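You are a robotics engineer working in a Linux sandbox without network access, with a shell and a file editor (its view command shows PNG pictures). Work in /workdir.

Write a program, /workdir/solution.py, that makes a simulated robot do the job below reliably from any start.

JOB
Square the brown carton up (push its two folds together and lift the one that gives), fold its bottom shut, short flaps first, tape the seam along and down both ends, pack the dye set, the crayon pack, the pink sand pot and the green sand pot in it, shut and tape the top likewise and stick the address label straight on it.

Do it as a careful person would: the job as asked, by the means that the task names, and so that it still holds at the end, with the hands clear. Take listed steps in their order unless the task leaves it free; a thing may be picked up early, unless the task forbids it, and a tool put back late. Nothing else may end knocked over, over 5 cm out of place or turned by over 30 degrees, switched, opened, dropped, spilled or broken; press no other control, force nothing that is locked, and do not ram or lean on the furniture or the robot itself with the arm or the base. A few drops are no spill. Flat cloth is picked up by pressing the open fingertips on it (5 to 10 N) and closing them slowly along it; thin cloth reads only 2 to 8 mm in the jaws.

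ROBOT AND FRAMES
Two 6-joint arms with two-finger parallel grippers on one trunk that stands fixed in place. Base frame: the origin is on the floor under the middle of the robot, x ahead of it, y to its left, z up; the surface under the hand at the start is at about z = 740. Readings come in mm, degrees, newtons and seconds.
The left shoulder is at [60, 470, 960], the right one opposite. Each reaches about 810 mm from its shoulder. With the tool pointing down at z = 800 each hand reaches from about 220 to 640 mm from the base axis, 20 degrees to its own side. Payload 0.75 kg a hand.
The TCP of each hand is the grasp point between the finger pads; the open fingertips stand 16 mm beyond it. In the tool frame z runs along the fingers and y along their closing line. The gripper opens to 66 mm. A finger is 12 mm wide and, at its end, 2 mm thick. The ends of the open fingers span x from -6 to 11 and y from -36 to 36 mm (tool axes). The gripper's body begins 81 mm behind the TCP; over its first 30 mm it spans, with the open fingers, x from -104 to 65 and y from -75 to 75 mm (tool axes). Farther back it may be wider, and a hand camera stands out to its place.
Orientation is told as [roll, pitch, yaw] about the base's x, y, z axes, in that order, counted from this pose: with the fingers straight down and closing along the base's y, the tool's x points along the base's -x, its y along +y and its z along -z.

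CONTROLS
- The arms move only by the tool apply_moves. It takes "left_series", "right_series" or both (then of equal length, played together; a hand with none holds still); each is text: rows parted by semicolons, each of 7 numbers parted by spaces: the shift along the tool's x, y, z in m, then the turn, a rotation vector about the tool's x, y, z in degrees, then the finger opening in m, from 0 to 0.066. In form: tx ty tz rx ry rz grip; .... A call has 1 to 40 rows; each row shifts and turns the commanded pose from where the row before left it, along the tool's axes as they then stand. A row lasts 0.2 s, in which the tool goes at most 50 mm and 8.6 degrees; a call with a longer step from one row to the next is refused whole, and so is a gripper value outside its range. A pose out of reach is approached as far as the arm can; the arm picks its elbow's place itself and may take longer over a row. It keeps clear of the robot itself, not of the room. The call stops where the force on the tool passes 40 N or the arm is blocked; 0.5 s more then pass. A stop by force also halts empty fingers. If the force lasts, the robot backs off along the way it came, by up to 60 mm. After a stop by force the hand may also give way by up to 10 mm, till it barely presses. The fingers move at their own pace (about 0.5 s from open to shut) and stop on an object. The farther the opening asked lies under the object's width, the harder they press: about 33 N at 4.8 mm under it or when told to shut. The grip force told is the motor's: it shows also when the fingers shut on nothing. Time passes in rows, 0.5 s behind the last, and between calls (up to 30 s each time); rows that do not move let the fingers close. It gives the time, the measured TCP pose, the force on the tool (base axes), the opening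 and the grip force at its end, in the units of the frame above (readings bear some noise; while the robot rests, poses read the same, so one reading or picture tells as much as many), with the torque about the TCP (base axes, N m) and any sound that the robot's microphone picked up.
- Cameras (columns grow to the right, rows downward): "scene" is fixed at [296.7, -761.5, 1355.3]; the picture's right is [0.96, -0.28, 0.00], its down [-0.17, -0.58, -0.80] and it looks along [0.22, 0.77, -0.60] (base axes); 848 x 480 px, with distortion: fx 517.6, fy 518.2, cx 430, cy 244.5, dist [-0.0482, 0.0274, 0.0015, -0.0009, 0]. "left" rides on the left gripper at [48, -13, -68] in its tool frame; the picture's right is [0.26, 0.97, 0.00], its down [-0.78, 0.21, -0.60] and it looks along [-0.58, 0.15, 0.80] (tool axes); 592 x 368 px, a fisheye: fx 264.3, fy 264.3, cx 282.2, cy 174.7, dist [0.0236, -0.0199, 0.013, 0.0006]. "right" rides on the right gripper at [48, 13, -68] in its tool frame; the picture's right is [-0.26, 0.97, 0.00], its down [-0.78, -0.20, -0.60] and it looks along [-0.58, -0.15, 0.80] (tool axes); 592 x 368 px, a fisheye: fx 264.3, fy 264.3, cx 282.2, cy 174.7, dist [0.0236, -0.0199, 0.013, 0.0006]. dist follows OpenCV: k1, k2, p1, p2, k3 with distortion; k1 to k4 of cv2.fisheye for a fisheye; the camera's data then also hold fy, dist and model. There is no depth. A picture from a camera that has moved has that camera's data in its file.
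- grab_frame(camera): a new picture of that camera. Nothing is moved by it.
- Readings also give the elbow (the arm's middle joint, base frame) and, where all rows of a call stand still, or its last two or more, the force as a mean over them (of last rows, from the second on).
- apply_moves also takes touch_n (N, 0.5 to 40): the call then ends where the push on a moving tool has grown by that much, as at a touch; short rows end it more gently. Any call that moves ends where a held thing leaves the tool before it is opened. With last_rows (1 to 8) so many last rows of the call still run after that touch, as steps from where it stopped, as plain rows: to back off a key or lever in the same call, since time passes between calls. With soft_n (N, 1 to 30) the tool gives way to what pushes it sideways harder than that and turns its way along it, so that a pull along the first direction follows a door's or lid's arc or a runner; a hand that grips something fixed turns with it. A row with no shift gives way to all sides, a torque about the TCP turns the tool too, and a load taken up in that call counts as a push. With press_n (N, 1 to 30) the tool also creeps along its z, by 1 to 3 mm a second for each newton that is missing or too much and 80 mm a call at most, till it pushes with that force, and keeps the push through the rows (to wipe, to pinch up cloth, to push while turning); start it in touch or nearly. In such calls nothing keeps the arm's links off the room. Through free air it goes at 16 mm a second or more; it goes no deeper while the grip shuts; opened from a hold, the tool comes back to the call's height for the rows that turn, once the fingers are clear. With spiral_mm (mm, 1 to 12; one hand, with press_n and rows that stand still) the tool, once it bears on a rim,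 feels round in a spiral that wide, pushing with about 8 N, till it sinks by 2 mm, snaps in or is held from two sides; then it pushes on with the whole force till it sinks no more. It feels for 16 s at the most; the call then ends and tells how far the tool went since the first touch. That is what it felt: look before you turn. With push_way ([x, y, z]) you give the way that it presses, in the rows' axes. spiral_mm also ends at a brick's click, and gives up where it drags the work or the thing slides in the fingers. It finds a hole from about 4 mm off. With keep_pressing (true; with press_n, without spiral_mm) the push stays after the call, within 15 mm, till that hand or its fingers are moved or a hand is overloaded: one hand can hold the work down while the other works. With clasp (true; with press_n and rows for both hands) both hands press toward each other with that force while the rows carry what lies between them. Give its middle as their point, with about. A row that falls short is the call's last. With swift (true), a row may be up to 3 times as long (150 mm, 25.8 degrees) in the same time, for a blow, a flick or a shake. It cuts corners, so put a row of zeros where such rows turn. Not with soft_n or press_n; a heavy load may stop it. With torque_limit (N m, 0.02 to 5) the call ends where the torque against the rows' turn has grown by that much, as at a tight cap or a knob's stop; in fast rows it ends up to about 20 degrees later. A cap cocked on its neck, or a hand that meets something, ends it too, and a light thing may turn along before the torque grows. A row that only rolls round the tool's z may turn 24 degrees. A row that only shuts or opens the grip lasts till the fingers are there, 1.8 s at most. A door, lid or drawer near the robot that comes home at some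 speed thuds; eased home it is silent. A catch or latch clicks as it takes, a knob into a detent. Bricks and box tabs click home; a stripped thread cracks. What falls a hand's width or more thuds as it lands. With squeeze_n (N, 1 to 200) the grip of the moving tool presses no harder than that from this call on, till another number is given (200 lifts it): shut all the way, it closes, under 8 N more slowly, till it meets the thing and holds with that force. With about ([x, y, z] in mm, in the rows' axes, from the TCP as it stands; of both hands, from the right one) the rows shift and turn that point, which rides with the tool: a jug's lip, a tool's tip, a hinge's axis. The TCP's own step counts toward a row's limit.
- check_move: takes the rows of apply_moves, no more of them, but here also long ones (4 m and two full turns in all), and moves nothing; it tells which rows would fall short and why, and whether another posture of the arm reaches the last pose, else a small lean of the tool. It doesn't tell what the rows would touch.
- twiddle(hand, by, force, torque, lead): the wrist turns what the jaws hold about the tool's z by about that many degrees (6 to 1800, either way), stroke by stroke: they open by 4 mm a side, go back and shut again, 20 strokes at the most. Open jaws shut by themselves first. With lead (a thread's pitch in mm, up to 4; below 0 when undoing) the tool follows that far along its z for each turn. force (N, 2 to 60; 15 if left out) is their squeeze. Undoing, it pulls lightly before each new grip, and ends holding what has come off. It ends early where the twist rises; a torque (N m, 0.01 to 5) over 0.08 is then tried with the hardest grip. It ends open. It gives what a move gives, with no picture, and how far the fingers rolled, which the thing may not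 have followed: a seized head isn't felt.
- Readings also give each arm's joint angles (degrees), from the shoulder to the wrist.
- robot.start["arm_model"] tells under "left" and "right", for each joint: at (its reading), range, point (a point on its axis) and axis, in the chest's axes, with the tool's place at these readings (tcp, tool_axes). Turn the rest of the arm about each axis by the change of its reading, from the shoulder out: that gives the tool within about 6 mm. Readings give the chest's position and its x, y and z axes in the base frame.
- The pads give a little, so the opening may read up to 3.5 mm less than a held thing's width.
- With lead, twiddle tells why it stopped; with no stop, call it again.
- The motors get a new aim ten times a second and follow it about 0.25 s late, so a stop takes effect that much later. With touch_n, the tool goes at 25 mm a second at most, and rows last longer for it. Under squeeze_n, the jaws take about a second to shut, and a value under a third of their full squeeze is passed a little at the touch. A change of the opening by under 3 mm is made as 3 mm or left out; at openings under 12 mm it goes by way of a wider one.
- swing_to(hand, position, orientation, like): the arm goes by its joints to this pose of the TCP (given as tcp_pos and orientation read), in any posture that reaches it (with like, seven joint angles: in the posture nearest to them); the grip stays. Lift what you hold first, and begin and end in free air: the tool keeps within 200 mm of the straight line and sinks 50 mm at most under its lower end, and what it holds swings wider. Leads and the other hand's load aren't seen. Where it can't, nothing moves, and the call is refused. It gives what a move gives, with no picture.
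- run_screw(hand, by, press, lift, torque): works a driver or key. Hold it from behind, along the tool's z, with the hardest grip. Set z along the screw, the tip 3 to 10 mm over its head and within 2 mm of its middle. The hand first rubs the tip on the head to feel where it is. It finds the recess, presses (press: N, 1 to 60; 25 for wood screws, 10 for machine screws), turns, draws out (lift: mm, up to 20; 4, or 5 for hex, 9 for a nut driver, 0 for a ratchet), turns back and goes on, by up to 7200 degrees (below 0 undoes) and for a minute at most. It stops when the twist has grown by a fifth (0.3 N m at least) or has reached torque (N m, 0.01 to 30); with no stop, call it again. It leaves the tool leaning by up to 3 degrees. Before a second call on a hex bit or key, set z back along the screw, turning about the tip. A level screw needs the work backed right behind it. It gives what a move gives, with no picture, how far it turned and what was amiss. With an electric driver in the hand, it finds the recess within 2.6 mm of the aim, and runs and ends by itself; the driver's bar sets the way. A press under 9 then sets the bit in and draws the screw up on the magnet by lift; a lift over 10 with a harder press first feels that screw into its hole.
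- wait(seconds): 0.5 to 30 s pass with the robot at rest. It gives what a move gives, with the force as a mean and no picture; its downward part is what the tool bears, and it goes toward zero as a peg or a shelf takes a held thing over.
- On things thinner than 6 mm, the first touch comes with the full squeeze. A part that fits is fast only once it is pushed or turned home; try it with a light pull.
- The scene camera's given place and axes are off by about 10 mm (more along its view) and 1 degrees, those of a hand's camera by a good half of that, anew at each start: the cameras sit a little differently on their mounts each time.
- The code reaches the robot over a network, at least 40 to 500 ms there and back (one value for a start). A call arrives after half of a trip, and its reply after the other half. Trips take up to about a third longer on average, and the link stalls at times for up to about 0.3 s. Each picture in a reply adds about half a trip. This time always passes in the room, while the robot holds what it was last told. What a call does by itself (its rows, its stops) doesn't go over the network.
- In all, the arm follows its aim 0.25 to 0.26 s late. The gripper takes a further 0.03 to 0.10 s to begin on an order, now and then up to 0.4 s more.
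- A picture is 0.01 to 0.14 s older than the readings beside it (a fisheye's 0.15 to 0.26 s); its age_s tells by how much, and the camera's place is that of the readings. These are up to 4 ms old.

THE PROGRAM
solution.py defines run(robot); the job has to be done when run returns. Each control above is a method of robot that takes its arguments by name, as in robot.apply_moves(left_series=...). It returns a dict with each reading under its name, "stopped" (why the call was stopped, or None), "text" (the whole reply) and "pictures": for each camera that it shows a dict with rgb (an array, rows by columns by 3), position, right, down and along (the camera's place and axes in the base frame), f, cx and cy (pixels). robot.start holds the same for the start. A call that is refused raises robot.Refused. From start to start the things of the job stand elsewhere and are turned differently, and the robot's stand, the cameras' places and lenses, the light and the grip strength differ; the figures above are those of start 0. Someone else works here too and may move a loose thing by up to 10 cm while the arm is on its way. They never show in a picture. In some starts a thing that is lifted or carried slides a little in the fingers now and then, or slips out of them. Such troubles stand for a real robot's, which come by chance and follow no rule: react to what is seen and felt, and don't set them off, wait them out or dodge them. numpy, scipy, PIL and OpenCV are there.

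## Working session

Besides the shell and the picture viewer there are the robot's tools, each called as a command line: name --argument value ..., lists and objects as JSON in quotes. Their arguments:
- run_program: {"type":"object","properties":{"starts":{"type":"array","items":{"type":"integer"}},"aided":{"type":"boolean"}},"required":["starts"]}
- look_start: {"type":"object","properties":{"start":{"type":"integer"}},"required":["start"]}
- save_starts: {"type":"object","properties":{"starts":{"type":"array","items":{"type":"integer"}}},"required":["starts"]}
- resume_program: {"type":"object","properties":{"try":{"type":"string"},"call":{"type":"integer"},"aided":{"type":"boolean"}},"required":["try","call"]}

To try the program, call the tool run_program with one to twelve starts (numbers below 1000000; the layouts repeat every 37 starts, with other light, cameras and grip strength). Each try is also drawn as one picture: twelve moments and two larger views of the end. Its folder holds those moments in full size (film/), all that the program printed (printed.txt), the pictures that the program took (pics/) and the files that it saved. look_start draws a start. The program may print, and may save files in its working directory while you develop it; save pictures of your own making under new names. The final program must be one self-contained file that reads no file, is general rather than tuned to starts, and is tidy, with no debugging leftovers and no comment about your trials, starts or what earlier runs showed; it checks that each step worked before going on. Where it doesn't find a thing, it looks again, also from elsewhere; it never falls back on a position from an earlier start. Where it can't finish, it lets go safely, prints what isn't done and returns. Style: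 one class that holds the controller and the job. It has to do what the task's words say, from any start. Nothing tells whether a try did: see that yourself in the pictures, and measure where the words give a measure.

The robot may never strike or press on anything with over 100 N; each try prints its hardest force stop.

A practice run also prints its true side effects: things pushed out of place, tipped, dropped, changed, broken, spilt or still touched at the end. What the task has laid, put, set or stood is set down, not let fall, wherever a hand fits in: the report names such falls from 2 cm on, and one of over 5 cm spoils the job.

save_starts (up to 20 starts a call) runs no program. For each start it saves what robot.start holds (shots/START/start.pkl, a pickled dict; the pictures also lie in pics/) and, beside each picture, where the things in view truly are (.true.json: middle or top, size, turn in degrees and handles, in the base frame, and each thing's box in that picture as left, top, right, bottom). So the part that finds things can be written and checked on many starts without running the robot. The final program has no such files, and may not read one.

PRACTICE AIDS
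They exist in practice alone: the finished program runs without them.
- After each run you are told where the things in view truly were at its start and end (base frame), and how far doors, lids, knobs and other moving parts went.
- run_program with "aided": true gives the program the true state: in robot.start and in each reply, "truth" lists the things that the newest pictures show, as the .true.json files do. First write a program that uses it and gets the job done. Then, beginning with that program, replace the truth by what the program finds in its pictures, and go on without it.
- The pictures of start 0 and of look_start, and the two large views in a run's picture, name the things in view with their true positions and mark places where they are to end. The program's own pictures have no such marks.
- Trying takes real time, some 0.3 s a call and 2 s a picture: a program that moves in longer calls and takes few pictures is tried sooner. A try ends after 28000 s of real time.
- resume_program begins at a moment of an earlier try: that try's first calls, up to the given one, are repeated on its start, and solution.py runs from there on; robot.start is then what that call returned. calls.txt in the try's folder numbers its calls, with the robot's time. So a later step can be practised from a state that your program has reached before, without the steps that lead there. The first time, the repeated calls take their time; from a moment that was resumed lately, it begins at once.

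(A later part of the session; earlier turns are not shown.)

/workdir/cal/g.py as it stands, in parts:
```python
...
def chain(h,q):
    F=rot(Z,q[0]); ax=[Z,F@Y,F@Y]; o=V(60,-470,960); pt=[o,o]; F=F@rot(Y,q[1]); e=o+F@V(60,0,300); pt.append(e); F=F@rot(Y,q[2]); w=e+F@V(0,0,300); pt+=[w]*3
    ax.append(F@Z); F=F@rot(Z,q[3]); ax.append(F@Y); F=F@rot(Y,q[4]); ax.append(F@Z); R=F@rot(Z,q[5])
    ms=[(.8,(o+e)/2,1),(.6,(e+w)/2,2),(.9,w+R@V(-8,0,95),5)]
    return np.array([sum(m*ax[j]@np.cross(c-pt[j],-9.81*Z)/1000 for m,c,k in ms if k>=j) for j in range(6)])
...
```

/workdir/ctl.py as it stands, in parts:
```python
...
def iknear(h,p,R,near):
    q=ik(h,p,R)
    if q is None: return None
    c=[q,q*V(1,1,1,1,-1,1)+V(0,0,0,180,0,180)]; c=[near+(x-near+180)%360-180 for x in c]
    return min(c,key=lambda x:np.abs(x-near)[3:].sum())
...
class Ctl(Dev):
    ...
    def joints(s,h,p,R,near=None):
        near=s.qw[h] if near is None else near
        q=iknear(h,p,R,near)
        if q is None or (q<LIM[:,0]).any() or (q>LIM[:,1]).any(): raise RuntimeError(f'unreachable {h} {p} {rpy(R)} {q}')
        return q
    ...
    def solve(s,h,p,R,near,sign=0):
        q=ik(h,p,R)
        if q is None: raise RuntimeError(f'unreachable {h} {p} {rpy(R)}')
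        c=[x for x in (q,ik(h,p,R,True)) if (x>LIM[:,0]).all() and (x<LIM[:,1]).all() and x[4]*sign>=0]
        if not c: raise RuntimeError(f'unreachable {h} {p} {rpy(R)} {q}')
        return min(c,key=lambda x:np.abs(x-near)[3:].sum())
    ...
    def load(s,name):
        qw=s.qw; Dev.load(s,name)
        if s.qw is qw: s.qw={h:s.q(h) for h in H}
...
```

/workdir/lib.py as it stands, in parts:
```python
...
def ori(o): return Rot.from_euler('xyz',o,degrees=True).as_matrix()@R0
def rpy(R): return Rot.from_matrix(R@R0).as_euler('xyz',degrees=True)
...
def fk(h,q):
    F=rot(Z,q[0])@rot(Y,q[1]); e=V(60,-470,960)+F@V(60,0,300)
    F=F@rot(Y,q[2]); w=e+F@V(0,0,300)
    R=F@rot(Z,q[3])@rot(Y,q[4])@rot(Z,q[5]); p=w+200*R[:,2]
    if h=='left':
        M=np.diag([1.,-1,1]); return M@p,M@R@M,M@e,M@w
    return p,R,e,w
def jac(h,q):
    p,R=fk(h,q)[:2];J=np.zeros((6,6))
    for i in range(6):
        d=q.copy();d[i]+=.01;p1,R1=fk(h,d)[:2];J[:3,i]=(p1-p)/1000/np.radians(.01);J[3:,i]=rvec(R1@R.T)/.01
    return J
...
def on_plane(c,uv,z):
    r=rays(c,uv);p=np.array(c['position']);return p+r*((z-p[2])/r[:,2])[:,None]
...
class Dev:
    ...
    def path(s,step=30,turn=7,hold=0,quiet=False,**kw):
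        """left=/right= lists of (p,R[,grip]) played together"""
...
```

```bash
cd /workdir
cat > /tmp/lag.py <<'E'
import sys,os; sys.path[:0]=['/workdir','/workdir/cal']
k=sys.argv[1]
import ctl; from ctl import *
from g import chain,load
rec=[]
def pic(s,cam,tag=None): rec.append((cam,iknear(cam,*s.cmd[cam],s.qw[cam]),s.way[cam].copy(),s.qw[cam].copy()))
Dev.pic=pic
so=sys.stdout; exec(open('/workdir/dry.py').read()); sys.stdout=so
S=load(f'/workdir/runs/056_start{k}'); np.set_printoptions(precision=2)
for h in H:
    E=np.array([e['q']-r[1] for e,r in zip(S,rec) if r[0]==h]); Wy=np.array([r[2] for r in rec if r[0]==h]); T=np.array([chain(h,e['q']) for e in S if e['h']==h])
    print(h,'err vs want',np.array([e['q']-r[3] for e,r in zip(S,rec) if r[0]==h]).std(0),np.array([e['q']-r[3] for e,r in zip(S,rec) if r[0]==h]).mean(0))
    for j in range(6):
        A=np.column_stack([Wy[:,j],T[:,j],np.ones(16)]); c=np.linalg.solve(A.T@A+np.diag([0,.05,0.]),A.T@E[:,j]); print('  ',j,c,'res %.2f'%(E[:,j]-A@c).std(),'tau',T[:,j].min().round(1),T[:,j].max().round(1))
E
python3 /tmp/lag.py 9; python3 /tmp/lag.py 1
```

```text
left err vs want [0.2  0.39 0.37 0.43 0.34 0.34] [ 0.2   0.19 -0.15  0.04 -0.02  0.12]
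   0 [-0.07  0.    0.2 ] res 0.17 tau 0.0 0.0
   1 [-0.68  0.21 -0.66] res 0.18 tau 1.5 7.6
   2 [-0.25 -0.43  1.3 ] res 0.35 tau 2.8 3.9
   3 [-0.23 -0.72 -0.06] res 0.40 tau -0.6 0.2
   4 [-0.25  0.28 -0.06] res 0.33 tau -0.3 0.4
   5 [-0.22  0.16  0.12] res 0.34 tau -0.0 0.0
right err vs want [0.3  0.37 0.32 0.41 0.37 0.46] [-0.45 -0.27  0.42  0.67 -0.11 -0.73]
   0 [ 0.03  0.   -0.45] res 0.22 tau 0.0 0.0
   1 [-0.47  0.06 -0.29] res 0.33 tau 2.1 6.8
   2 [-0.54 -0.11  0.81] res 0.27 tau 2.8 3.9
   3 [-0.15  0.2   0.7 ] res 0.40 tau -0.6 0.5
   4 [-0.18 -0.77 -0.06] res 0.32 tau -0.3 0.4
   5 [-0.21  0.   -0.73] res 0.46 tau -0.0 0.1
left err vs want [0.21 0.3  0.5  0.59 0.34 0.56] [-0.01  0.14 -0.14  0.38  0.09 -0.48]
   0 [-0.1   0.   -0.02] res 0.20 tau 0.0 0.0
   1 [-0.75  0.12 -0.29] res 0.23 tau 1.5 8.6
   2 [-0.34 -0.06  0.08] res 0.50 tau 2.8 3.8
   3 [-0.4  -0.63  0.22] res 0.56 tau -0.6 0.2
   4 [-0.28 -0.01  0.09] res 0.33 tau -0.4 0.5
   5 [-0.14  0.15 -0.47] res 0.55 tau -0.1 0.0
right err vs want [0.33 0.23 0.25 0.45 0.17 0.41] [ 0.01 -0.13  0.19  0.05 -0.05 -0.07]
   0 [-0.13  0.    0.01] res 0.32 tau 0.0 0.0
   1 [-0.52  0.07 -0.22] res 0.20 tau 2.5 7.1
   2 [-0.39  0.42 -1.28] res 0.22 tau 3.1 4.0
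   3 [-0.38 -0.84  0.03] res 0.35 tau -0.6 0.5
   4 [-0.27  0.27 -0.05] res 0.13 tau -0.3 0.4
   5 [-0.26 -1.03 -0.06] res 0.40 tau -0.0 0.0dry ok, time 121.60000000000004
dry ok, time 123.39999999999999
```

```bash
cd /workdir; mkdir -p src; cat > src/a_head.py <<'E'
"""Makes up the carton, packs it, tapes it shut and labels it.

Lengths are in mm, angles in degrees, forces in N. A hand's pose is the place p of its fingertips and its axes R.
The carton's axes are a (along its seam, away from the left arm) and f (out of its back wall).
"""
import cv2
import numpy as np
from scipy import sparse
from scipy.spatial.transform import Rotation

X, Y, Z = np.eye(3)
O = np.zeros(3)
HANDS = ("left", "right")
MIRROR = {"left": np.array([1., -1, 1]), "right": np.ones(3)}
SHOULDER = np.array([60., -470, 960])
TIP = 16                                                   # from the TCP to the fingertips
LIMITS = np.array([[-175, -104, 2, -175, -105, -175], [175, 70, 178, 175, 126, 175.]])
STIFFNESS = np.array([72., 300, 260, 70, 90, 9])           # of the joints, N m / rad
FRICTION = np.array([.14, .58, .36, .25, .22, .22])        # how far each joint trails its aim
TABLE = 740.
E
cat > src/b_geom.py <<'E'


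def vec(*v):
    return np.array(v, float)


def size(v):
    return float(np.linalg.norm(v))


def unit(v):
    return np.asarray(v, float) / np.linalg.norm(v, axis=-1, keepdims=True)


def sin(deg):
    return np.sin(np.radians(deg))


def cos(deg):
    return np.cos(np.radians(deg))


def wrap(deg, period=360):
    return (deg + period / 2) % period - period / 2


def turn(rotvec):
    """The matrix of a rotation vector in degrees."""
    return cv2.Rodrigues(np.radians(rotvec))[0]


def turn_of(R):
    return Rotation.from_matrix(R).as_rotvec(degrees=True)


def heading(deg):
    return vec(cos(deg), sin(deg), 0)


def bearing(v):
    return float(np.degrees(np.arctan2(v[1], v[0])))


def frame(z, x):
    """Tool axes with the fingers along z and the camera's side toward x."""
    y = unit(np.cross(z, x))
    return np.column_stack([np.cross(y, unit(z)), y, unit(z)])


def lean(way, deg, side=1):
    """Fingers down, pointing deg toward way and closing across it; the camera trails (side 1) or leads (-1)."""
    return frame(sin(deg) * way - cos(deg) * Z, -side * (cos(deg) * way + sin(deg) * Z))


def goal(p=None, R=None, grip=None, push=None):
    """A waypoint of one hand; what is left out stays as it was."""
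    return {k: v for k, v in dict(p=p, R=R, grip=grip, push=push).items() if v is not None}


def forward(hand, q):
    """Fingertips, tool axes, elbow and wrist at the joint angles q."""
    m = MIRROR[hand]
    R = turn(q[0] * Z) @ turn(q[1] * Y)
    elbow = SHOULDER + R @ vec(60, 0, 300)
    R = R @ turn(q[2] * Y)
    wrist = elbow + 300 * R[:, 2]
    R = R @ turn(q[3] * Z) @ turn(q[4] * Y) @ turn(q[5] * Z)
    return m * (wrist + (200 + TIP) * R[:, 2]), m[:, None] * R * m, m * elbow, m * wrist


def inverse(hand, p, R):
    """The joint angles for a pose, with the wrist bent down and bent up; none if it is out of reach."""
    m = MIRROR[hand]
    R = m[:, None] * R * m
    w = m * p - (200 + TIP) * R[:, 2] - SHOULDER
    upper, fore, d = np.hypot(60, 300), 300., size(w)
    if not 50 < d < upper + fore - 1.5:
        return []
    crook = np.degrees(np.arctan2(60, 300))
    q1 = bearing(w)
    q2 = np.degrees(np.arccos(w[2] / d) - np.arccos((upper ** 2 + d ** 2 - fore ** 2) / (2 * upper * d))) - crook
    q3 = np.degrees(np.arccos((d ** 2 - upper ** 2 - fore ** 2) / (2 * upper * fore))) + crook
    W = (turn(q1 * Z) @ turn((q2 + q3) * Y)).T @ R
    q4, q5, q6 = bearing(W[:, 2]), np.degrees(np.arccos(np.clip(W[2, 2], -1, 1))), bearing((-W[2, 0], W[2, 1]))
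    return [vec(q1, q2, q3, q4, q5, q6), vec(q1, q2, q3, wrap(q4 + 180), -q5, wrap(q6 + 180))]


def jacobian(hand, q):
    """Shift of the fingertips (mm) and turn of the tool (degrees) for a degree of each joint."""
    p, R = forward(hand, q)[:2]
    moved = [forward(hand, q + .01 * e)[:2] for e in np.eye(6)]
    return np.column_stack([np.r_[p1 - p, turn_of(R1 @ R.T)] for p1, R1 in moved]) / .01


def spare(q):
    """How far the joints are from their nearest limit."""
    return min((q - LIMITS[0]).min(), (LIMITS[1] - q).min()) - 4
E
cat > src/d_arm.py <<'E'

    # ------------------------------------------------------------------ arms

    def call(self, name, **args):
        reply = getattr(self.robot, name)(**args)
        if "left_tcp_pos" in reply:
            self.reply = reply
        self.heard += str(reply.get("heard", ""))
        return reply

    def read_joints(self, hand):
        return np.delete(vec(*self.reply[hand + "_joint angles"]), 2)

    def pose(self, hand):
        """Where the hand truly is, as far as the calibration knows."""
        return forward(hand, self.read_joints(hand) + self.error[hand][:6])[:2]

    def opening(self, hand):
        return self.reply[hand + "_grip_width"]

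    def force(self, hand):
        return vec(*self.reply[hand + "_wrist_force"])

    def want(self, hand):
        return self.state[hand]["p"]

    def resync(self, hand):
        """After a stop the arm's aim is the place where it stands."""
        R = Rotation.from_euler("xyz", self.reply[hand + "_orientation"], degrees=True).as_matrix() * vec(-1, 1, -1)
        self.aim[hand] = vec(*self.reply[hand + "_tcp_pos"]), R
        q = self.read_joints(hand) + self.error[hand][:6]
        self.state[hand].update(zip("pR", forward(hand, q)), q=q, push=O, way=np.zeros(6))

    def solve(self, hand, p, R, near=None, bend=0):
        """Joint angles within the limits for a pose, nearest to near; bend picks the wrist's side. None if there are none."""
        near = self.state[hand]["q"] if near is None else near
        found = [q for q in inverse(hand, p, R) if spare(q) > 0 and q[4] * bend >= 0]
        return min(found, key=lambda q: np.abs(q - near)[3:].sum(), default=None)

    def follow(self, hand, p, R, near):
        """Joint angles for a pose that the arm comes to smoothly from near."""
        found = [near + wrap(q - near) for q in inverse(hand, p, R)]
        return min(found, key=lambda q: np.abs(q - near)[3:].sum(), default=None)

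    def line(self, hand, a, b, rows):
        """Joint angles along the straight way from state a to state b; the wrist rolls the way that its limits allow."""
        D = a["R"].T @ b["R"]
        axis = np.cross(Z, D[:, 2])
        swing = unit(axis) * np.degrees(np.arctan2(size(axis), D[2, 2])) if size(axis) > 1e-8 else O
        short = turn_of(turn(-swing) @ D)[2]
        for roll in (short, short - np.copysign(360, short))[:1 + (abs(short) > 60)]:
            path = [a["q"]]
            for t in np.arange(1, rows + 1) / rows:
                q = self.follow(hand, a["p"] + (b["p"] - a["p"]) * t, a["R"] @ turn(swing * t) @ turn(roll * t * Z), path[-1])
                if q is None or spare(q) < -2:
                    break
                path.append(q)
            else:
                return path
        raise RuntimeError(f"the {hand} hand can't reach {np.round(b['p'])}")

    def arc(self, hand, a, b, rows, bend):
        """Joint angles along the way on which all joints turn evenly."""
        q = self.solve(hand, b["p"], b["R"], a["q"], bend)
        if q is None:
            raise RuntimeError(f"the {hand} hand can't reach {np.round(b['p'])}")
        return list(np.linspace(a["q"], q, rows + 1))

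    def plan(self, paths, step=35., spin=7., fly=None):
        """The states of the hands row by row. With fly (the wrist's bend, or 0) the arms go by their joints."""
        paths = {h: p if isinstance(p, list) else [p] for h, p in paths.items()}
        states = {h: [self.state[h]] for h in paths}
        for i in range(max(map(len, paths.values()))):
            ends = {h: (states[h][-1], {**states[h][-1], **(p[i] if i < len(p) else {})}) for h, p in paths.items()}

            def route(h, n):
                return self.line(h, *ends[h], n) if fly is None else self.arc(h, *ends[h], n, fly)

            rows = 1
            for h, (a, b) in ends.items():
                qs = route(h, 8)
                poses = [forward(h, q)[:2] for q in qs]
                rows = max(rows, size(b["push"] - a["push"]) / 5, np.abs(np.diff(qs, axis=0)).max() * 8 / (2 * spin),
                           *(8 * max(size(p1 - p0) / step, size(turn_of(R0.T @ R1)) / spin)
                             for (p0, R0), (p1, R1) in zip(poses, poses[1:])))
            rows = int(np.ceil(rows - 1e-3))
            for h, (a, b) in ends.items():
                for k, q in enumerate(route(h, rows)[1:], 1):
                    last = states[h][-1]
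                    states[h].append(dict(zip("pR", forward(h, q)), q=q, grip=b["grip"],
                                          push=a["push"] + (b["push"] - a["push"]) * k / rows,
                                          way=np.clip(last["way"] + (q - last["q"]) / .12, -1, 1)))
        return {h: s[1:] for h, s in states.items()}

    def aim_for(self, hand, state):
        """The aim that brings the soft, offset joints to a state and makes the hand push as it says."""
        q = state["q"] - self.error[hand][:6] + self.trim[hand] + state["way"] * FRICTION
        if state["push"].any():
            J = jacobian(hand, state["q"])
            torque = np.degrees(J[:3].T @ state["push"]) + J[3:].T @ np.cross(state["R"] @ self.lever[hand], state["push"])
            q = q + np.degrees(torque / 1000 / STIFFNESS)
        p, R = forward(hand, q)[:2]
        return p - TIP * R[:, 2], R

    def move(self, left=None, right=None, step=35., spin=7., fly=None, hold=0, **options):
        """Takes the hands through their waypoints. Tells whether a touch ended the move; any other stop is an error."""
        states = self.plan({h: p for h, p in zip(HANDS, (left, right)) if p is not None}, step, spin, fly)
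        rows, last = [], dict(self.aim)
        for now in zip(*(s + s[-1:] * hold for s in states.values())):
            now = dict(zip(states, now))
            aims = {h: self.aim_for(h, s) for h, s in now.items()}
            steps = {h: (p - last[h][0], turn_of(last[h][1].T @ R)) for h, (p, R) in aims.items()}
            parts = 1 + int(max(max(size(d) / 49, size(r) / 8.4) for d, r in steps.values()))
            for t in np.arange(1, parts + 1) / parts:
                rows.append({h: (last[h][0] + d * t, last[h][1] @ turn(r * t), now[h]) for h, (d, r) in steps.items()})
            last.update(aims)
        for first in range(0, len(rows), 40):
            series = {}
            for h in states:
                text = []
                for p, R, self.state[h] in (row[h] for row in rows[first:first + 40]):
                    p0, R0 = self.aim[h]
                    numbers = (*R0.T @ (p - p0) / 1000, *turn_of(R0.T @ R), self.state[h]["grip"] / 1000)
                    text.append(" ".join(f"{v:.6f}" for v in numbers))
                    self.aim[h] = p, R
                series[h + "_series"] = ";".join(text)
            reply = self.call("apply_moves", **series, **options)
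            short = [k for k in reply if "out of reach" in k]
            if reply["stopped"] or short:
                for h in states:
                    self.resync(h)
                if short or "touch_n" not in options:
                    raise RuntimeError(f"an arm was stopped: {reply['stopped'] or short[0]}")
                return True
        return False

    def go(self, hand, *path, **options):
        return self.move(**{hand: list(path)}, **options)

    def settle(self, *hands, tolerance=1.3):
        """Takes up what the hands, in free air, still lack of their places."""
        for _ in range(3):
            off = [h for h in hands if size(self.pose(h)[0] - self.want(h)) > tolerance]
            for h in off:
                lack = self.state[h]["q"] - self.read_joints(h) - self.error[h][:6]
                big = np.abs(lack) > .08
                self.trim[h] = np.clip(self.trim[h] + lack * big, -1.5, 1.5)
                self.state[h]["way"] = np.where(big, np.sign(lack), self.state[h]["way"])
            if not off:
                break
            self.move(**{h: goal() for h in off}, hold=1)
            tolerance += .7
E
cat > src/c_init.py <<'E'


class Packer:
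    """The controller and the job."""

    def __init__(self, robot):
        self.robot, self.reply, self.heard = robot, robot.start, ""
        self.error = {h: np.zeros(12) for h in HANDS}          # joint offsets, then the camera's shift and turn
        self.trim = {h: vec(0, -.25, 0, 0, 0, 0) for h in HANDS}
        self.lever = {h: O for h in HANDS}                     # where a push acts, in the tool's axes
        self.state = {h: dict(grip=66.) for h in HANDS}
        self.aim = {}
        for h in HANDS:
            self.resync(h)
E
cat > build.sh <<'E'
#!/bin/bash
cat /workdir/src/*.py > /workdir/job.py
E
cat > dev.py <<'E'
"""dev wrapper round job.Packer: logging, truth, states"""
import sys,os,pickle,time,traceback,subprocess
sys.path.insert(0,'/workdir')
from job import *
import job
np.set_printoptions(precision=1,suppress=True,linewidth=200)
DRY=bool(os.environ.get('DRY'))
class D(Packer):
    def __init__(s,robot,state=None):
        sys.stdout=open('log.txt','w',buffering=1); s.n=0; s.T={}; s.verbose=1
        Packer.__init__(s,robot); s.note(robot.start)
        if state: s.__dict__.update(pickle.load(open(f'/workdir/st/{state}.pkl','rb'))); s.verbose=1
    def note(s,r):
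        for t in r.get('truth',[]):
            n=t['name']
            if n=='sand pot':
                old=[k for k in s.T if k.startswith('sand pot')]; near=[k for k in old if size(vec(*s.T[k]['centre'])-t['centre'])<30]
                n=near[0] if near else 'sand pot %d'%len(old)
            s.T[n]=t
    def call(s,name,**kw):
        r=Packer.call(s,name,**kw); s.n+=1; s.note(r)
        if name=='grab_frame' and not DRY:
            pickle.dump((r['pictures'][kw['camera']],r.get('truth'),{k:v for k,v in s.reply.items() if k not in('pictures','truth')},{k:v for k,v in s.__dict__.items() if k in('error','box','things','state')}),open(f"{s.n:03d}_{kw['camera']}.pkl",'wb'))
        if name=='apply_moves':
            if s.verbose or r['stopped']:
                for h in HANDS:
                    if h+'_series' in kw: s.show(h)
            x={k:r[k] for k in r if not k.startswith(('left','right','chest','stopped in')) and k not in('stopped','text','time_s','truth','pictures','stops so far')}
            if x: print('     ',str(x)[:200])
        return r
    def show(s,h):
        p,R=s.pose(h); print(f"[{s.n}|{s.reply['time_s']:.0f}] {h[0]} p={np.round(p).astype(int)} e={p-s.want(h)} F={np.round(s.force(h)).astype(int)} g={s.opening(h)}",(s.reply['stopped'] or '')[:70])
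    def carton(s,tag=''):
        o=[f"{''.join(w[0] for w in k.split()[2:])}={t['now']:.0f}" for k,t in s.T.items() if k.startswith('brown carton ') and 'now' in t]
        t=s.T.get('brown carton',{}); print('    carton',tag,t.get('centre'),t.get('yaw'),t.get('tilt'),' '.join(sorted(o)))
    def save(s,name):
        if DRY: return
        pickle.dump({k:v for k,v in s.__dict__.items() if k not in('robot','views')},open(f'/workdir/st/{name}.pkl','wb')); print('SAVED',name,'call',s.n,os.getcwd())
    def old(s,name):
        """take over a state of the old dev library (start 9)"""
        d=pickle.load(open(f'/workdir/st/{name}.pkl','rb')); s.n=d['n']; s.T=d['T']; s.reply=d['r']
        s.error={'left':vec(1.11,.45,-.46,-2.86,-1.78,.58,2.4,3.07,-.39,.43,-.1,-.06),'right':vec(.39,.48,-.6,-1.98,-.66,2.39,9.97,1.57,-7.78,.44,-.07,.1)}
        for h in HANDS:
            q=d['qw'][h]+s.error[h][:6]; s.aim[h]=d['cmd'][h]; s.trim[h]=d['trim'][h]
            s.state[h]=dict(zip('pR',forward(h,q)),q=q,grip=d['grip'][h],push=d['F'][h],way=d['way'][h])
    def pic(s,cam): return s.call('grab_frame',camera=cam)['pictures'][cam]
    def tbox(s):
        t=s.T['brown carton']; a=heading(t['yaw']); M=(vec(*t['centre'])+vec(*s.T['brown carton back wall']['centre']))/2; M[2]=0; return M,a,np.cross(Z,a)
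    def gunpose(s,Rtg):
        from scipy.optimize import least_squares
        t=s.T['red tape gun']; G=vec(*t['centre']); hd=vec(*t['handles'][0])-G; R0=s.pose('right')[1]@Rtg
        def f(x):
            R=turn(x)@R0; return np.r_[R@vec(-93.4,-17,0)-hd,np.degrees(np.arccos(np.clip(R[2,2],-1,1)))-t['tilt'],np.hypot(*R[:2,0])*wrap(bearing(R[:,0])-t['yaw'])]
        return G,turn(least_squares(f,np.zeros(3)+.01).x)@R0
E
cat > dry.py <<'E'
"""kinematic dry run of solution.py: python3 dry.py [start|state]"""
import sys,pickle,json,runpy,os
os.environ['DRY']='1'; sys.path.insert(0,'/workdir'); os.system('bash /workdir/build.sh')
from job import *
from lib import rpy,ori
class Mock:
    class Refused(Exception): pass
    def __init__(s,arg):
        s.shot=pickle.load(open('/workdir/shots/9/start.pkl','rb'))
        if arg.isdigit():
            s.shot=pickle.load(open(f'/workdir/shots/{arg}/start.pkl','rb')); s.start=dict(s.shot); T=[]
            for c in ('scene','left','right'): T+=json.load(open(f'/workdir/shots/{arg}/pics/000_{c}.true.json'))['things']
            s.start['truth']=T
        else:
            d=pickle.load(open(f'/workdir/st/{arg}.pkl','rb')); s.start=d.get('r') or d['reply']; s.start['truth']=list(d['T'].values())
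        s.r=dict(s.start); s.r['stopped']=None; s.r.pop('truth'); s.r.pop('heard',None)
        s.P={h:(vec(*s.r[h+'_tcp_pos']),ori(s.r[h+'_orientation'])) for h in HANDS}
        if not arg.isdigit(): s.P=dict(d.get('cmd') or d['aim'])
        s.Q={h:np.delete(vec(*s.r[h+'_joint angles']),2) for h in HANDS}
    def apply_moves(s,**kw):
        s.r=dict(s.r); n=0
        for h in HANDS:
            if h+'_series' in kw:
                p,R=s.P[h]; rows=kw[h+'_series'].split(';'); n=len(rows)
                for row in rows:
                    v=vec(*map(float,row.split())); p=p+R@v[:3]*1000; R=R@turn(v[3:6]); q=Packer.follow(None,h,p+TIP*R[:,2],R,s.Q[h])
                    if q is None: print('DRY: aim out of reach',h,p,file=sys.stderr)
                    else: s.Q[h]=q
                s.P[h]=(p,R); s.r[h+'_tcp_pos']=list(p); s.r[h+'_orientation']=list(rpy(R)); s.r[h+'_joint angles']=list(np.insert(s.Q[h],2,0))
        s.r['time_s']+=n*.2+.8
        return s.r
    def wait(s,seconds): s.r['time_s']+=seconds; return s.r
    def grab_frame(s,camera): return {'pictures':{camera:s.shot['pictures'][camera]}}
os.makedirs('/tmp/dry',exist_ok=True); os.chdir('/tmp/dry')
m=Mock(sys.argv[1] if len(sys.argv)>1 else '9'); t0=m.r['time_s']
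runpy.run_path('/workdir/solution.py')['run'](m)
print('dry ok, time',m.r['time_s']-t0,file=sys.stderr)
E
bash build.sh; python3 - <<'E'
from dev import *
import lib
d=pickle.load(open('st/gun45.pkl','rb')); print(d['qw'],d['at'],d['F'],d['want']['left'][0],d['Rtg'])
for h in HANDS:
    q=d['qw'][h]; p,R=forward(h,q)[:2]; print(p-16*R[:,2]-lib.fk(h,q)[0],inverse(h,p,R),np.abs(jacobian(h,q)[3:]-lib.jac(h,q)[3:]).max())
E
```

```text
{'left': array([ 67.4,  29.1,  76.6, -10.8,  52.2,  26.4]), 'right': array([ -5.5,   4.3,  98.5,  64.3,  59.5, 130.1])} {'left': array([0., 0., 0.]), 'right': array([-178.3,  -32.3,  100.2])} {'left': array([  0.,   0., -16.]), 'right': array([0., 0., 4.])} [303.8 -38.2 928.6] [[-0.8 -0.  -0.6]
 [ 0.   1.   0. ]
 [ 0.6 -0.  -0.8]]
[-0.  0. -0.] [array([ 67.4,  29.1,  76.6, -10.8,  52.2,  26.4]), array([  67.4,   29.1,   76.6,  169.2,  -52.2, -153.6])] 1.535105376149204e-12
[-0. -0.  0.] [array([ -5.5,   4.3,  98.5,  64.3,  59.5, 130.1]), array([  -5.5,    4.3,   98.5, -115.7,  -59.5,  -49.9])] 8.751888103120109e-13
```

```bash
cd /workdir; python3 - <<'E'
s=open('src/d_arm.py').read()
s=s.replace('''        """Joint angles along the way on which all joints turn evenly."""''','''        """Joint angles along the way on which the joints turn evenly; a tool's working point keeps to its straight line."""''')
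s=s.replace('''        return list(np.linspace(a["q"], q, rows + 1))
''','''        path, lever = np.linspace(a["q"], q, rows + 1), self.lever[hand]
        if lever.any():
            for q, point in zip(path, np.linspace(a["p"] + a["R"] @ lever, b["p"] + b["R"] @ lever, rows + 1)):
                for _ in range(8):
                    R = forward(hand, q)[1]
                    q[:3] += .6 * ((inverse(hand, point - R @ lever, R) or [q])[0] - q)[:3]
        return list(path)
''')
open('src/d_arm.py','w').write(s)
E
cat > solution.py <<'E'
import sys; sys.path.insert(0,'/workdir')
from dev import *
Rtg=lean(X,34).T; RO=vec(184,-14,20)
def gunR(a,al):
    u=cos(al)*a-sin(al)*Z; w=np.cross(a,Z); return np.column_stack([u,np.cross(w,u),w])
def run(robot):
    s=D(robot); s.old('gun45'); s.verbose=0; M,a,f=s.tbox(); top=M+913.75*Z; s.lever['right']=Rtg@RO
    def at(x,z,al,push=O,y=0): G=gunR(a,al); return goal(top+x*a+y*f+z*Z-G@RO,G@Rtg.T,push=push+4*Z)
    def rep(t=''):
        G,R=s.gunpose(Rtg); r=G+R@vec(141,-50,0); p,T=s.pose('right'); M1,a1,f1=s.tbox(); d=r-M1-913.75*Z; w=s.want('right')+s.state['right']['R']@s.lever['right']-top
        print(f"[{s.n}] want",vec(w@a,w@f,w[2]),'true',vec(d@a1,d@f1,d[2]),'al %.0f'%np.degrees(np.arctan2(-R[2,0],R[:,0]@a)),'RO',(T@Rtg).T@(r-p),'e',vec(*[(p-s.want('right'))@k for k in(a,f,Z)]),'g',s.opening('right'),'q',s.state['right']['q'][3:].round(),t)
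    def g(*p,**k): s.go('right',*p,**k); rep()
    rep(); g(at(160,-10,150),at(140,-35,158),step=15,spin=5); s.settle('right'); rep()
    g(at(126,-35,158),step=4); g(at(124,-35,158,-4*a),step=4)
    for z in (-22,-10,2): g(at(124,z,155,-4*a),step=4)
    g(at(122,12,140,-3*a-2*Z),step=4,spin=4); g(at(112,14,125,-4*Z),step=4,spin=4); s.carton()
    for x in (95,70,35,0): g(at(x,12,112,-6*Z),step=6,spin=4)
    s.carton(); s.save('half')
    RB=lean(-f,30,-1); pb=top-65*a+55*f
    s.go('left',goal(s.want('left')+30*Z,push=O),goal(pb+60*Z+20*f,lean(a,24))); s.carton(); s.go('left',goal(pb+40*Z,RB,50),fly=1); s.go('left',goal(pb+2*Z),goal(push=-10*Z),step=10); s.show('left'); s.carton()
    for x in (-40,-80,-105): g(at(x,12,105,-6*Z),step=6,spin=4)
    s.carton(); s.save('nearedge')
    g(at(-125,30,105),step=8); g(at(-150,25,45),fly=-1,spin=5); s.settle('right'); rep()
    g(at(-142,-25,30),step=8,spin=4); g(at(-126,-25,30),step=4)
    for F in (3,6): g(at(-124,-25,30,F*a),step=4)
    g(at(-124,-45,28,5*a),step=4); s.carton(); s.save('nearwall')
    g(at(-160,-45,28),step=8); g(at(-240,20,45),step=15); s.carton(); s.pic('scene')
    s.go('left',goal(pb+120*Z+40*f,push=O)); s.pic('left'); s.pic('scene')
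E
python3 dry.py gun45 && cat /tmp/dry/log.txt | cut -c1-60,130-220
```

```text
Traceback (most recent call last):
  File "/workdir/dry.py", line 36, in <module>
    runpy.run_path('/workdir/solution.py')['run'](m)
    ~~~~~~~~~~~~~~~~~~~~~~~~~~~~~~~~~~~~~~~~~~~~~^^^
  File "/workdir/solution.py", line 21, in run
    for x in (-40,-80,-105): g(at(x,12,105,-6*Z),step=6,spin=4)
                             ~^^^^^^^^^^^^^^^^^^^^^^^^^^^^^^^^^
  File "/workdir/solution.py", line 12, in g
    def g(*p,**k): s.go('right',*p,**k); rep()
                   ~~~~^^^^^^^^^^^^^^^^
  File "/workdir/job.py", line 275, in go
    return self.move(**{hand: list(path)}, **options)
           ~~~~~~~~~^^^^^^^^^^^^^^^^^^^^^^^^^^^^^^^^^
  File "/workdir/job.py", line 244, in move
    states = self.plan({h: p for h, p in zip(HANDS, (left, right)) if p is not None}, step, spin, fly)
  File "/workdir/job.py", line 218, in plan
    qs = route(h, 8)
  File "/workdir/job.py", line 214, in route
    return self.line(h, *ends[h], n) if fly is None else self.arc(h, *ends[h], n, fly)
           ~~~~~~~~~^^^^^^^^^^^^^^^^
  File "/workdir/job.py", line 191, in line
    raise RuntimeError(f"the {hand} hand can't reach {np.round(b['p'])}")
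RuntimeError: the right hand can't reach [ 363. -122. 1100.]
```

```bash
cd /workdir; cat /tmp/dry/log.txt | cut -c1-40,110-220; cat > /tmp/q7.py <<'E'
from dev import *
exec(open('/workdir/solution.py').read().split('def run')[0])
for M,yaw in ((vec(333,-116,0),-53),(vec(400,-100,0),-45),(vec(400,-100,0),-35)):
  a=heading(yaw); f=np.cross(Z,a)
  for zt in (914,846):
    print(M,yaw,zt)
    for x in (100,0,-60,-110):
        o=[]
        for al in (125,110,95,80,65,50):
            G=gunR(a,al); q=inverse('right',M+x*a+(zt+12)*Z-G@RO,G@Rtg.T); o.append(str(q[0][3:].round().astype(int)) if q else '-')
        print(x,*o)
E
python3 /tmp/q7.py 2>&1 || PYTHONPATH=/workdir python3 /tmp/q7.py
```

```text
[143] want [196.1   3.1  21.2] true [169.6 q [ 62.  59. 132.] 
[144] want [140.   0. -35.] true [169.4 q [ 88.  75. 118.] 
[147] want [140.   0. -35.] true [169.4  88.  75. 118.] 
[148] want [126.   0. -35.] true [169.4  89.  74. 117.] 
[149] want [124.  -0. -35.] true [169.4 .6 q [ 89.  74. 116.] 
[150] want [124.  -0. -22.] true [169.4 .6 q [ 88.  72. 118.] 
[151] want [124.  -0. -10.] true [169.4 .6 q [ 87.  72. 120.] 
[152] want [124.  -0.   2.] true [169.4 .6 q [ 86.  72. 122.] 
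[153] want [122.   0.  12.] true [169.4 q [ 79.  63. 124.] 
[154] want [112.   0.  14.] true [169.4 q [ 69.  51. 128.] 
    carton  [271.0, -161.0, 864.0] -53.0rw=87
[155] want [95. -0. 12.] true [169.4  -7 54.  38. 139.] 
[156] want [70. -0. 12.] true [169.4  -7 51.  34. 143.] 
[157] want [35. -0. 12.] true [169.4  -7 45.  29. 152.] 
[158] want [-0. -0. 12.] true [169.4  -7 35.  24. 164.] 
    carton  [271.0, -161.0, 864.0] -53.0rw=87
    carton  [271.0, -161.0, 864.0] -53.0rw=87
[161|362] l p=[342 -28 909] e=[ 3.5  4.3
    carton  [271.0, -161.0, 864.0] -53.0rw=87
[ 333. -116.    0.] -53 914
100 [ 70  49 128] [ 51  37 140] [ 14  28 169] [ -31   32 -155] [ -57   44 -136] [ -71   56 -130]
0 [ 69  33 137] [ 28  24 171] [ -22   29 -148] [ -47   43 -131] [ -60   56 -128] [ -68   68 -130]
-60 [ 64  22 147] [   1   21 -157] [ -36   34 -129] [ -51   50 -124] [ -60   63 -127] [ -66   74 -132]
-110 [ 52  14 163] [ -21   22 -132] [ -43   40 -120] [ -52   55 -121] [ -59   68 -127] [ -65   79 -135]
[ 333. -116.    0.] -53 846
100 [ 82  46 111] [ 69  30 119] [ 26  15 156] [ -48   21 -135] [ -71   38 -118] [ -80   53 -115]
0 [ 92  31 110] [ 56  13 142] [ -38   17 -131] [ -60   35 -115] [ -68   51 -114] [ -73   64 -117]
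-60 [101  21 107] [   2    7 -159] [ -52   25 -111] [ -61   43 -110] [ -66   57 -114] [ -70   69 -120]
-110 [117  12  97] [ -47   11 -105] [ -57   31 -103] [ -60   48 -108] [ -64   63 -115] [ -68   74 -124]
[ 400. -100.    0.] -45 914
100 [ 65  57 133] [ 53  46 135] [ 34  35 144] [  0  27 168] [ -42   29 -159] [ -71   39 -139]
0 [ 67  45 134] [ 46  34 147] [ 12  28 172] [ -28   31 -159] [ -54   41 -142] [ -69   52 -136]
-60 [ 67  37 138] [ 37  28 160] [  -6   28 -167] [ -38   37 -145] [ -56   48 -137] [ -68   59 -136]
-110 [ 66  29 142] [ 23  23 176] [ -19   30 -150] [ -43   42 -138] [ -56   54 -135] [ -66   65 -137]
[ 400. -100.    0.] -45 846
100 [ 73  53 120] [ 65  40 120] [ 48  25 128] [  0  14 168] [ -65   21 -134] [ -87   36 -119]
0 [ 80  41 117] [ 64  27 126] [ 21  16 162] [ -43   21 -142] [ -68   35 -124] [ -79   49 -121]
-60 [ 85  33 116] [ 59  19 136] [ -11   15 -161] [ -52   28 -128] [ -67   42 -122] [ -75   55 -123]
-110 [ 90  27 116] [ 46  13 153] [ -32   18 -137] [ -55   34 -122] [ -65   48 -122] [ -72   61 -126]
[ 400. -100.    0.] -35 914
100 [ 63  67 135] [ 54  57 131] [ 43  44 131] [ 23  30 140] [-18  21 171] [ -69   26 -147]
0 [ 66  56 132] [ 53  45 135] [ 32  34 146] [ -4  27 173] [ -45   30 -156] [ -71   41 -138]
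-60 [ 67  48 133] [ 50  38 142] [ 19  29 163] [ -21   29 -166] [ -52   38 -145] [ -70   49 -136]
-110 [ 68  42 135] [ 44  32 151] [  5  27 180] [ -32   33 -153] [ -55   44 -140] [ -69   55 -135]
[ 400. -100.    0.] -35 846
100 [ 68  62 124] [ 62  50 118] [ 54  36 116] [ 37  19 125] [ -41   10 -165] [ -97   24 -116]
0 [ 74  52 119] [ 65  38 120] [ 47  24 130] [ -7  14 176] [ -66   23 -132] [ -86   38 -119]
-60 [ 78  45 117] [ 65  31 123] [ 32  18 149] [ -35   18 -151] [ -68   31 -126] [ -81   46 -120]
-110 [ 82  39 116] [ 64  24 128] [  9  15 175] [ -48   23 -135] [ -68   38 -123] [ -77   51 -121]
```

```bash
cd /workdir; sed -i 's/g(at(x,12,112,-6\*Z)/g(at(x,12,120,-6*Z)/; s/g(at(x,12,105,-6\*Z)/g(at(x,12,125,-6*Z)/; s/g(at(-125,30,105),step=8)/g(at(-118,30,125),step=8)/; s/at(112,14,125,-4\*Z)/at(112,14,128,-4*Z)/' solution.py; python3 dry.py gun45 && cat /tmp/dry/log.txt | grep want | tail -11| sed 's/true.*g / /'
```

```text
Traceback (most recent call last):
  File "/workdir/dry.py", line 36, in <module>
    runpy.run_path('/workdir/solution.py')['run'](m)
    ~~~~~~~~~~~~~~~~~~~~~~~~~~~~~~~~~~~~~~~~~~~~~^^^
  File "/workdir/solution.py", line 23, in run
    g(at(-118,30,125),step=8); g(at(-150,25,45),fly=-1,spin=5); s.settle('right'); rep()
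    ~^^^^^^^^^^^^^^^^^^^^^^^^
  File "/workdir/solution.py", line 12, in g
    def g(*p,**k): s.go('right',*p,**k); rep()
                   ~~~~^^^^^^^^^^^^^^^^
  File "/workdir/job.py", line 275, in go
    return self.move(**{hand: list(path)}, **options)
           ~~~~~~~~~^^^^^^^^^^^^^^^^^^^^^^^^^^^^^^^^^
  File "/workdir/job.py", line 244, in move
    states = self.plan({h: p for h, p in zip(HANDS, (left, right)) if p is not None}, step, spin, fly)
  File "/workdir/job.py", line 218, in plan
    qs = route(h, 8)
  File "/workdir/job.py", line 214, in route
    return self.line(h, *ends[h], n) if fly is None else self.arc(h, *ends[h], n, fly)
           ~~~~~~~~~^^^^^^^^^^^^^^^^
  File "/workdir/job.py", line 191, in line
    raise RuntimeError(f"the {hand} hand can't reach {np.round(b['p'])}")
RuntimeError: the right hand can't reach [ 349. -104. 1086.]
```

```bash
cd /workdir; sed -i 's/g(at(-118,30,125),step=8)/g(at(-112,30,129),step=8)/' solution.py; python3 dry.py gun45 && cat /tmp/dry/log.txt | grep want | tail -11| sed 's/true.*g / /'
```

```text
Traceback (most recent call last):
  File "/workdir/dry.py", line 36, in <module>
    runpy.run_path('/workdir/solution.py')['run'](m)
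    ~~~~~~~~~~~~~~~~~~~~~~~~~~~~~~~~~~~~~~~~~~~~~^^^
  File "/workdir/solution.py", line 27, in run
    g(at(-160,-45,28),step=8); g(at(-240,20,45),step=15); s.carton(); s.pic('scene')
    ~^^^^^^^^^^^^^^^^^^^^^^^^
  File "/workdir/solution.py", line 12, in g
    def g(*p,**k): s.go('right',*p,**k); rep()
                   ~~~~^^^^^^^^^^^^^^^^
  File "/workdir/job.py", line 275, in go
    return self.move(**{hand: list(path)}, **options)
           ~~~~~~~~~^^^^^^^^^^^^^^^^^^^^^^^^^^^^^^^^^
  File "/workdir/job.py", line 244, in move
    states = self.plan({h: p for h, p in zip(HANDS, (left, right)) if p is not None}, step, spin, fly)
  File "/workdir/job.py", line 218, in plan
    qs = route(h, 8)
  File "/workdir/job.py", line 214, in route
    return self.line(h, *ends[h], n) if fly is None else self.arc(h, *ends[h], n, fly)
           ~~~~~~~~~^^^^^^^^^^^^^^^^
  File "/workdir/job.py", line 191, in line
    raise RuntimeError(f"the {hand} hand can't reach {np.round(b['p'])}")
RuntimeError: the right hand can't reach [160. 147. 967.]
```

```bash
cd /workdir; sed -i 's/g(at(-160,-45,28),step=8); g(at(-240,20,45),step=15)/g(at(-140,-45,32),step=8); g(at(-160,70,60),step=15)/' solution.py; python3 dry.py gun45 && cat /tmp/dry/log.txt | grep want | tail -11| sed 's/true.*g / /'; python3 - <<'E'
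from lib import *
import json
for k,uv in ((1,(399*848/560,245*848/560)),):
    c=pickle.load(open(f'shots/{k}/start.pkl','rb'))['pictures']['scene']; print(c['position'],on_plane(c,uv,830))
E
for i in $(seq 0 36); do python3 -c "
import json;c=json.load(open('shots/$i/pics/000_scene.json'));print($i,[round(x) for x in c['position']],end='; ')"; done
```

```text
[-363.3  852.8 2031. ] [[-177.6  -16.7  830. ]]
0 [297, -762, 1355]; 1 [-363, 853, 2031]; 2 [357, -806, 1475]; 3 [342, -835, 1583]; 4 [85, 660, 1872]; 5 [378, 744, 1472]; 6 [132, -572, 1467]; 7 [308, -788, 1370]; 8 [346, -656, 1554]; 9 [186, -648, 1444]; 10 [230, -1000, 1858]; 11 [-312, 477, 1776]; 12 [437, -825, 1565]; 13 [139, 1023, 1542]; 14 [277, -731, 1471]; 15 [293, 548, 1608]; 16 [-62, -1003, 2204]; 17 [31, 375, 1561]; 18 [-31, 277, 1576]; 19 [289, -707, 1565]; 20 [275, -793, 1401]; 21 [16, 685, 1700]; 22 [324, 581, 1569]; 23 [45, -753, 1857]; 24 [-278, -695, 1853]; 25 [220, -1019, 1729]; 26 [185, 680, 1771]; 27 [187, -758, 1410]; 28 [185, -662, 1612]; 29 [197, -1013, 1650]; 30 [405, -747, 1552]; 31 [64, 681, 1708]; 32 [289, 684, 1338]; 33 [354, -752, 1516]; 34 [345, -836, 1370]; 35 [400, -709, 1466]; 36 [246, 668, 1443]; Traceback (most recent call last):
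  File "/workdir/dry.py", line 36, in <module>
    runpy.run_path('/workdir/solution.py')['run'](m)
    ~~~~~~~~~~~~~~~~~~~~~~~~~~~~~~~~~~~~~~~~~~~~~^^^
  File "/workdir/solution.py", line 28, in run
    s.go('left',goal(pb+120*Z+40*f,push=O)); s.pic('left'); s.pic('scene')
    ~~~~^^^^^^^^^^^^^^^^^^^^^^^^^^^^^^^^^^^
  File "/workdir/job.py", line 275, in go
    return self.move(**{hand: list(path)}, **options)
           ~~~~~~~~~^^^^^^^^^^^^^^^^^^^^^^^^^^^^^^^^^
  File "/workdir/job.py", line 244, in move
    states = self.plan({h: p for h, p in zip(HANDS, (left, right)) if p is not None}, step, spin, fly)
  File "/workdir/job.py", line 218, in plan
    qs = route(h, 8)
  File "/workdir/job.py", line 214, in route
    return self.line(h, *ends[h], n) if fly is None else self.arc(h, *ends[h], n, fly)
           ~~~~~~~~~^^^^^^^^^^^^^^^^
  File "/workdir/job.py", line 191, in line
    raise RuntimeError(f"the {hand} hand can't reach {np.round(b['p'])}")
RuntimeError: the left hand can't reach [ 371.   -8. 1034.]
```

```bash
cd /workdir; sed -i "s/s.go('left',goal(pb+120\*Z+40\*f,push=O)); s.pic('left'); s.pic('scene')/s.go('left',goal(pb+40*Z,push=O),goal(pb+100*Z-60*a+20*f)); s.pic('scene')/" solution.py; python3 dry.py gun45 && cat /tmp/dry/log.txt | grep want | tail -11| sed 's/true.*g / /'
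```

```text
[164] want [-105.   -0.   12.]  21.6 q [ 55.  15. 160.] 
[165] want [-112.   -0.   30.]  21.6 q [ 62.  18. 156.] 
[166] want [-150.   -0.   25.]  21.6 q [114. -88.  34.] 
[169] want [-150.   -0.   25.]  21.6 q [114. -88.  34.] 
[170] want [-142.   -0.  -25.]  21.6 q [106. -91.  30.] 
[171] want [-126.    0.  -25.]  21.6 q [106. -89.  34.] 
[172] want [-124.    0.  -25.]  21.6 q [106. -89.  35.] 
[173] want [-124.    0.  -25.]  21.6 q [106. -89.  35.] 
[174] want [-124.   -0.  -45.]  21.6 q [105. -89.  36.] 
[175] want [-140.    0.  -45.]  21.6 q [107. -89.  36.] 
[176] want [-160.    0.   70.]  21.6 q [122. -84.  36.] dry ok, time 68.7999999999999
```

resume_program --try "055_start9" --call 143 --aided true

```text
start 9: the program ran to its end; ended at 393 s after 35 calls; force stops 0; side effects: party gun is still touched; picture: runs/057_start9/film.png
truly, at the start (base frame, mm): brown carton middle [437.0, -64.0, 742.0], turned -93.0 degrees; dye set middle [321.0, 134.0, 756.0], turned 102.0 degrees; brown carton inside top [395.0, -62.0, 818.0], turned -93.0 degrees; crayon pack middle [460.0, 193.0, 751.0], turned 107.0 degrees; sand pot middle [335.0, 304.0, 759.0], turned -78.0 degrees; sand pot middle [422.0, 339.0, 759.0], turned -13.0 degrees; address label middle [611.0, 151.0, 815.0], turned -103.0 degrees; brown carton left bottom flap middle [356.0, -25.0, 748.0], turned to 0.0 degrees (shut 90.0, open 0.0); brown carton front bottom flap middle [351.0, -60.0, 742.0], turned to 0.0 degrees (shut 90.0, open 0.0); brown carton left wall middle [439.0, -29.0, 748.0], turned to 2.0 degrees (shut 90.0, open 0.0); brown carton back bottom flap middle [343.0, -209.0, 751.0], turned to 0.0 degrees (shut 90.0, open 0.0); brown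 carton left top flap middle [521.0, -33.0, 748.0], turned to 0.0 degrees (shut 90.0, open 0.0); brown carton back wall middle [429.0, -214.0, 751.0], turned to 178.0 degrees (shut 90.0, open 0.0); brown carton front top flap middle [523.0, -69.0, 742.0], turned to 0.0 degrees (shut 90.0, open 0.0); brown carton right bottom flap middle [345.0, -245.0, 744.0], turned to -0.0 degrees (shut 90.0, open 0.0); brown carton right wall middle [427.0, -249.0, 744.0], turned to 2.0 degrees (shut 90.0, open 0.0)
truly, at the end (base frame, mm): brown carton middle [221.0, 14.0, 860.0], turned -92.0 degrees; dye set middle [328.0, 177.0, 756.0], turned 104.0 degrees; brown carton inside top [296.0, 11.0, 904.0], turned -92.0 degrees; crayon pack middle [461.0, 194.0, 751.0], turned 107.0 degrees; sand pot middle [335.0, 304.0, 759.0], turned -78.0 degrees; sand pot middle [422.0, 339.0, 759.0], turned -13.0 degrees; address label middle [611.0, 151.0, 815.0], turned -103.0 degrees; red tape gun middle [195.0, 33.0, 1103.0], turned -80.0 degrees; brown carton back bottom flap middle [341.0, 3.0, 934.0], turned to 53.3 degrees (shut 90.0, open 0.0); brown carton front bottom flap middle [249.0, 13.0, 932.0], turned to 53.2 degrees (shut 90.0, open 0.0); brown carton left bottom flap middle [297.0, 82.0, 906.0], turned to 89.5 degrees (shut 90.0, open 0.0); brown carton right bottom flap middle [295.0, -66.0, 906.0], turned to 89.7 degrees (shut 90.0, open 0.0); brown carton back wall middle [374.0, 2.0, 864.0], turned to 92.6 degrees (shut 90.0, open 0.0); brown carton left wall middle [301.0, 120.0, 862.0], turned to 87.4 degrees (shut 90.0, open 0.0); brown carton right wall middle [294.0, -104.0, 862.0], turned to 87.4 degrees (shut 90.0, open 0.0); brown carton back top flap middle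 [375.0, 2.0, 778.0], turned to 1.1 degrees (shut 90.0, open 0.0)
truly, parts that move: brown carton left bottom flap turns from 90 (shut) to 0 (open) degrees: 0 at the start, 0 to 90.2 on the way, 89.5 at the end; brown carton front bottom flap turns from 90 (shut) to 0 (open) degrees: 0 at the start, 0 to 90.3 on the way, 53.2 at the end; brown carton left wall turns from 90 (shut) to 0 (open) degrees: 2 at the start, 2 to 87.6 on the way, 87.4 at the end; brown carton back bottom flap turns from 90 (shut) to 0 (open) degrees: 0 at the start, 0 to 90 on the way, 53.3 at the end; brown carton left top flap turns from 90 (shut) to 0 (open) degrees: 0 at the start, -1.2 to 0 on the way, -1.2 at the end; brown carton back wall turns from 90 (shut) to 0 (open) degrees: 178 at the start, 92.4 to 178 on the way, 92.6 at the end; brown carton front top flap turns from 90 (shut) to 0 (open) degrees: 0 at the start, 0 to 1.2 on the way, 1.2 at the end; brown carton right bottom flap turns from 90 (shut) to 0 (open) degrees: -0 at the start, -0 to 91.8 on the way, 89.7 at the end
```

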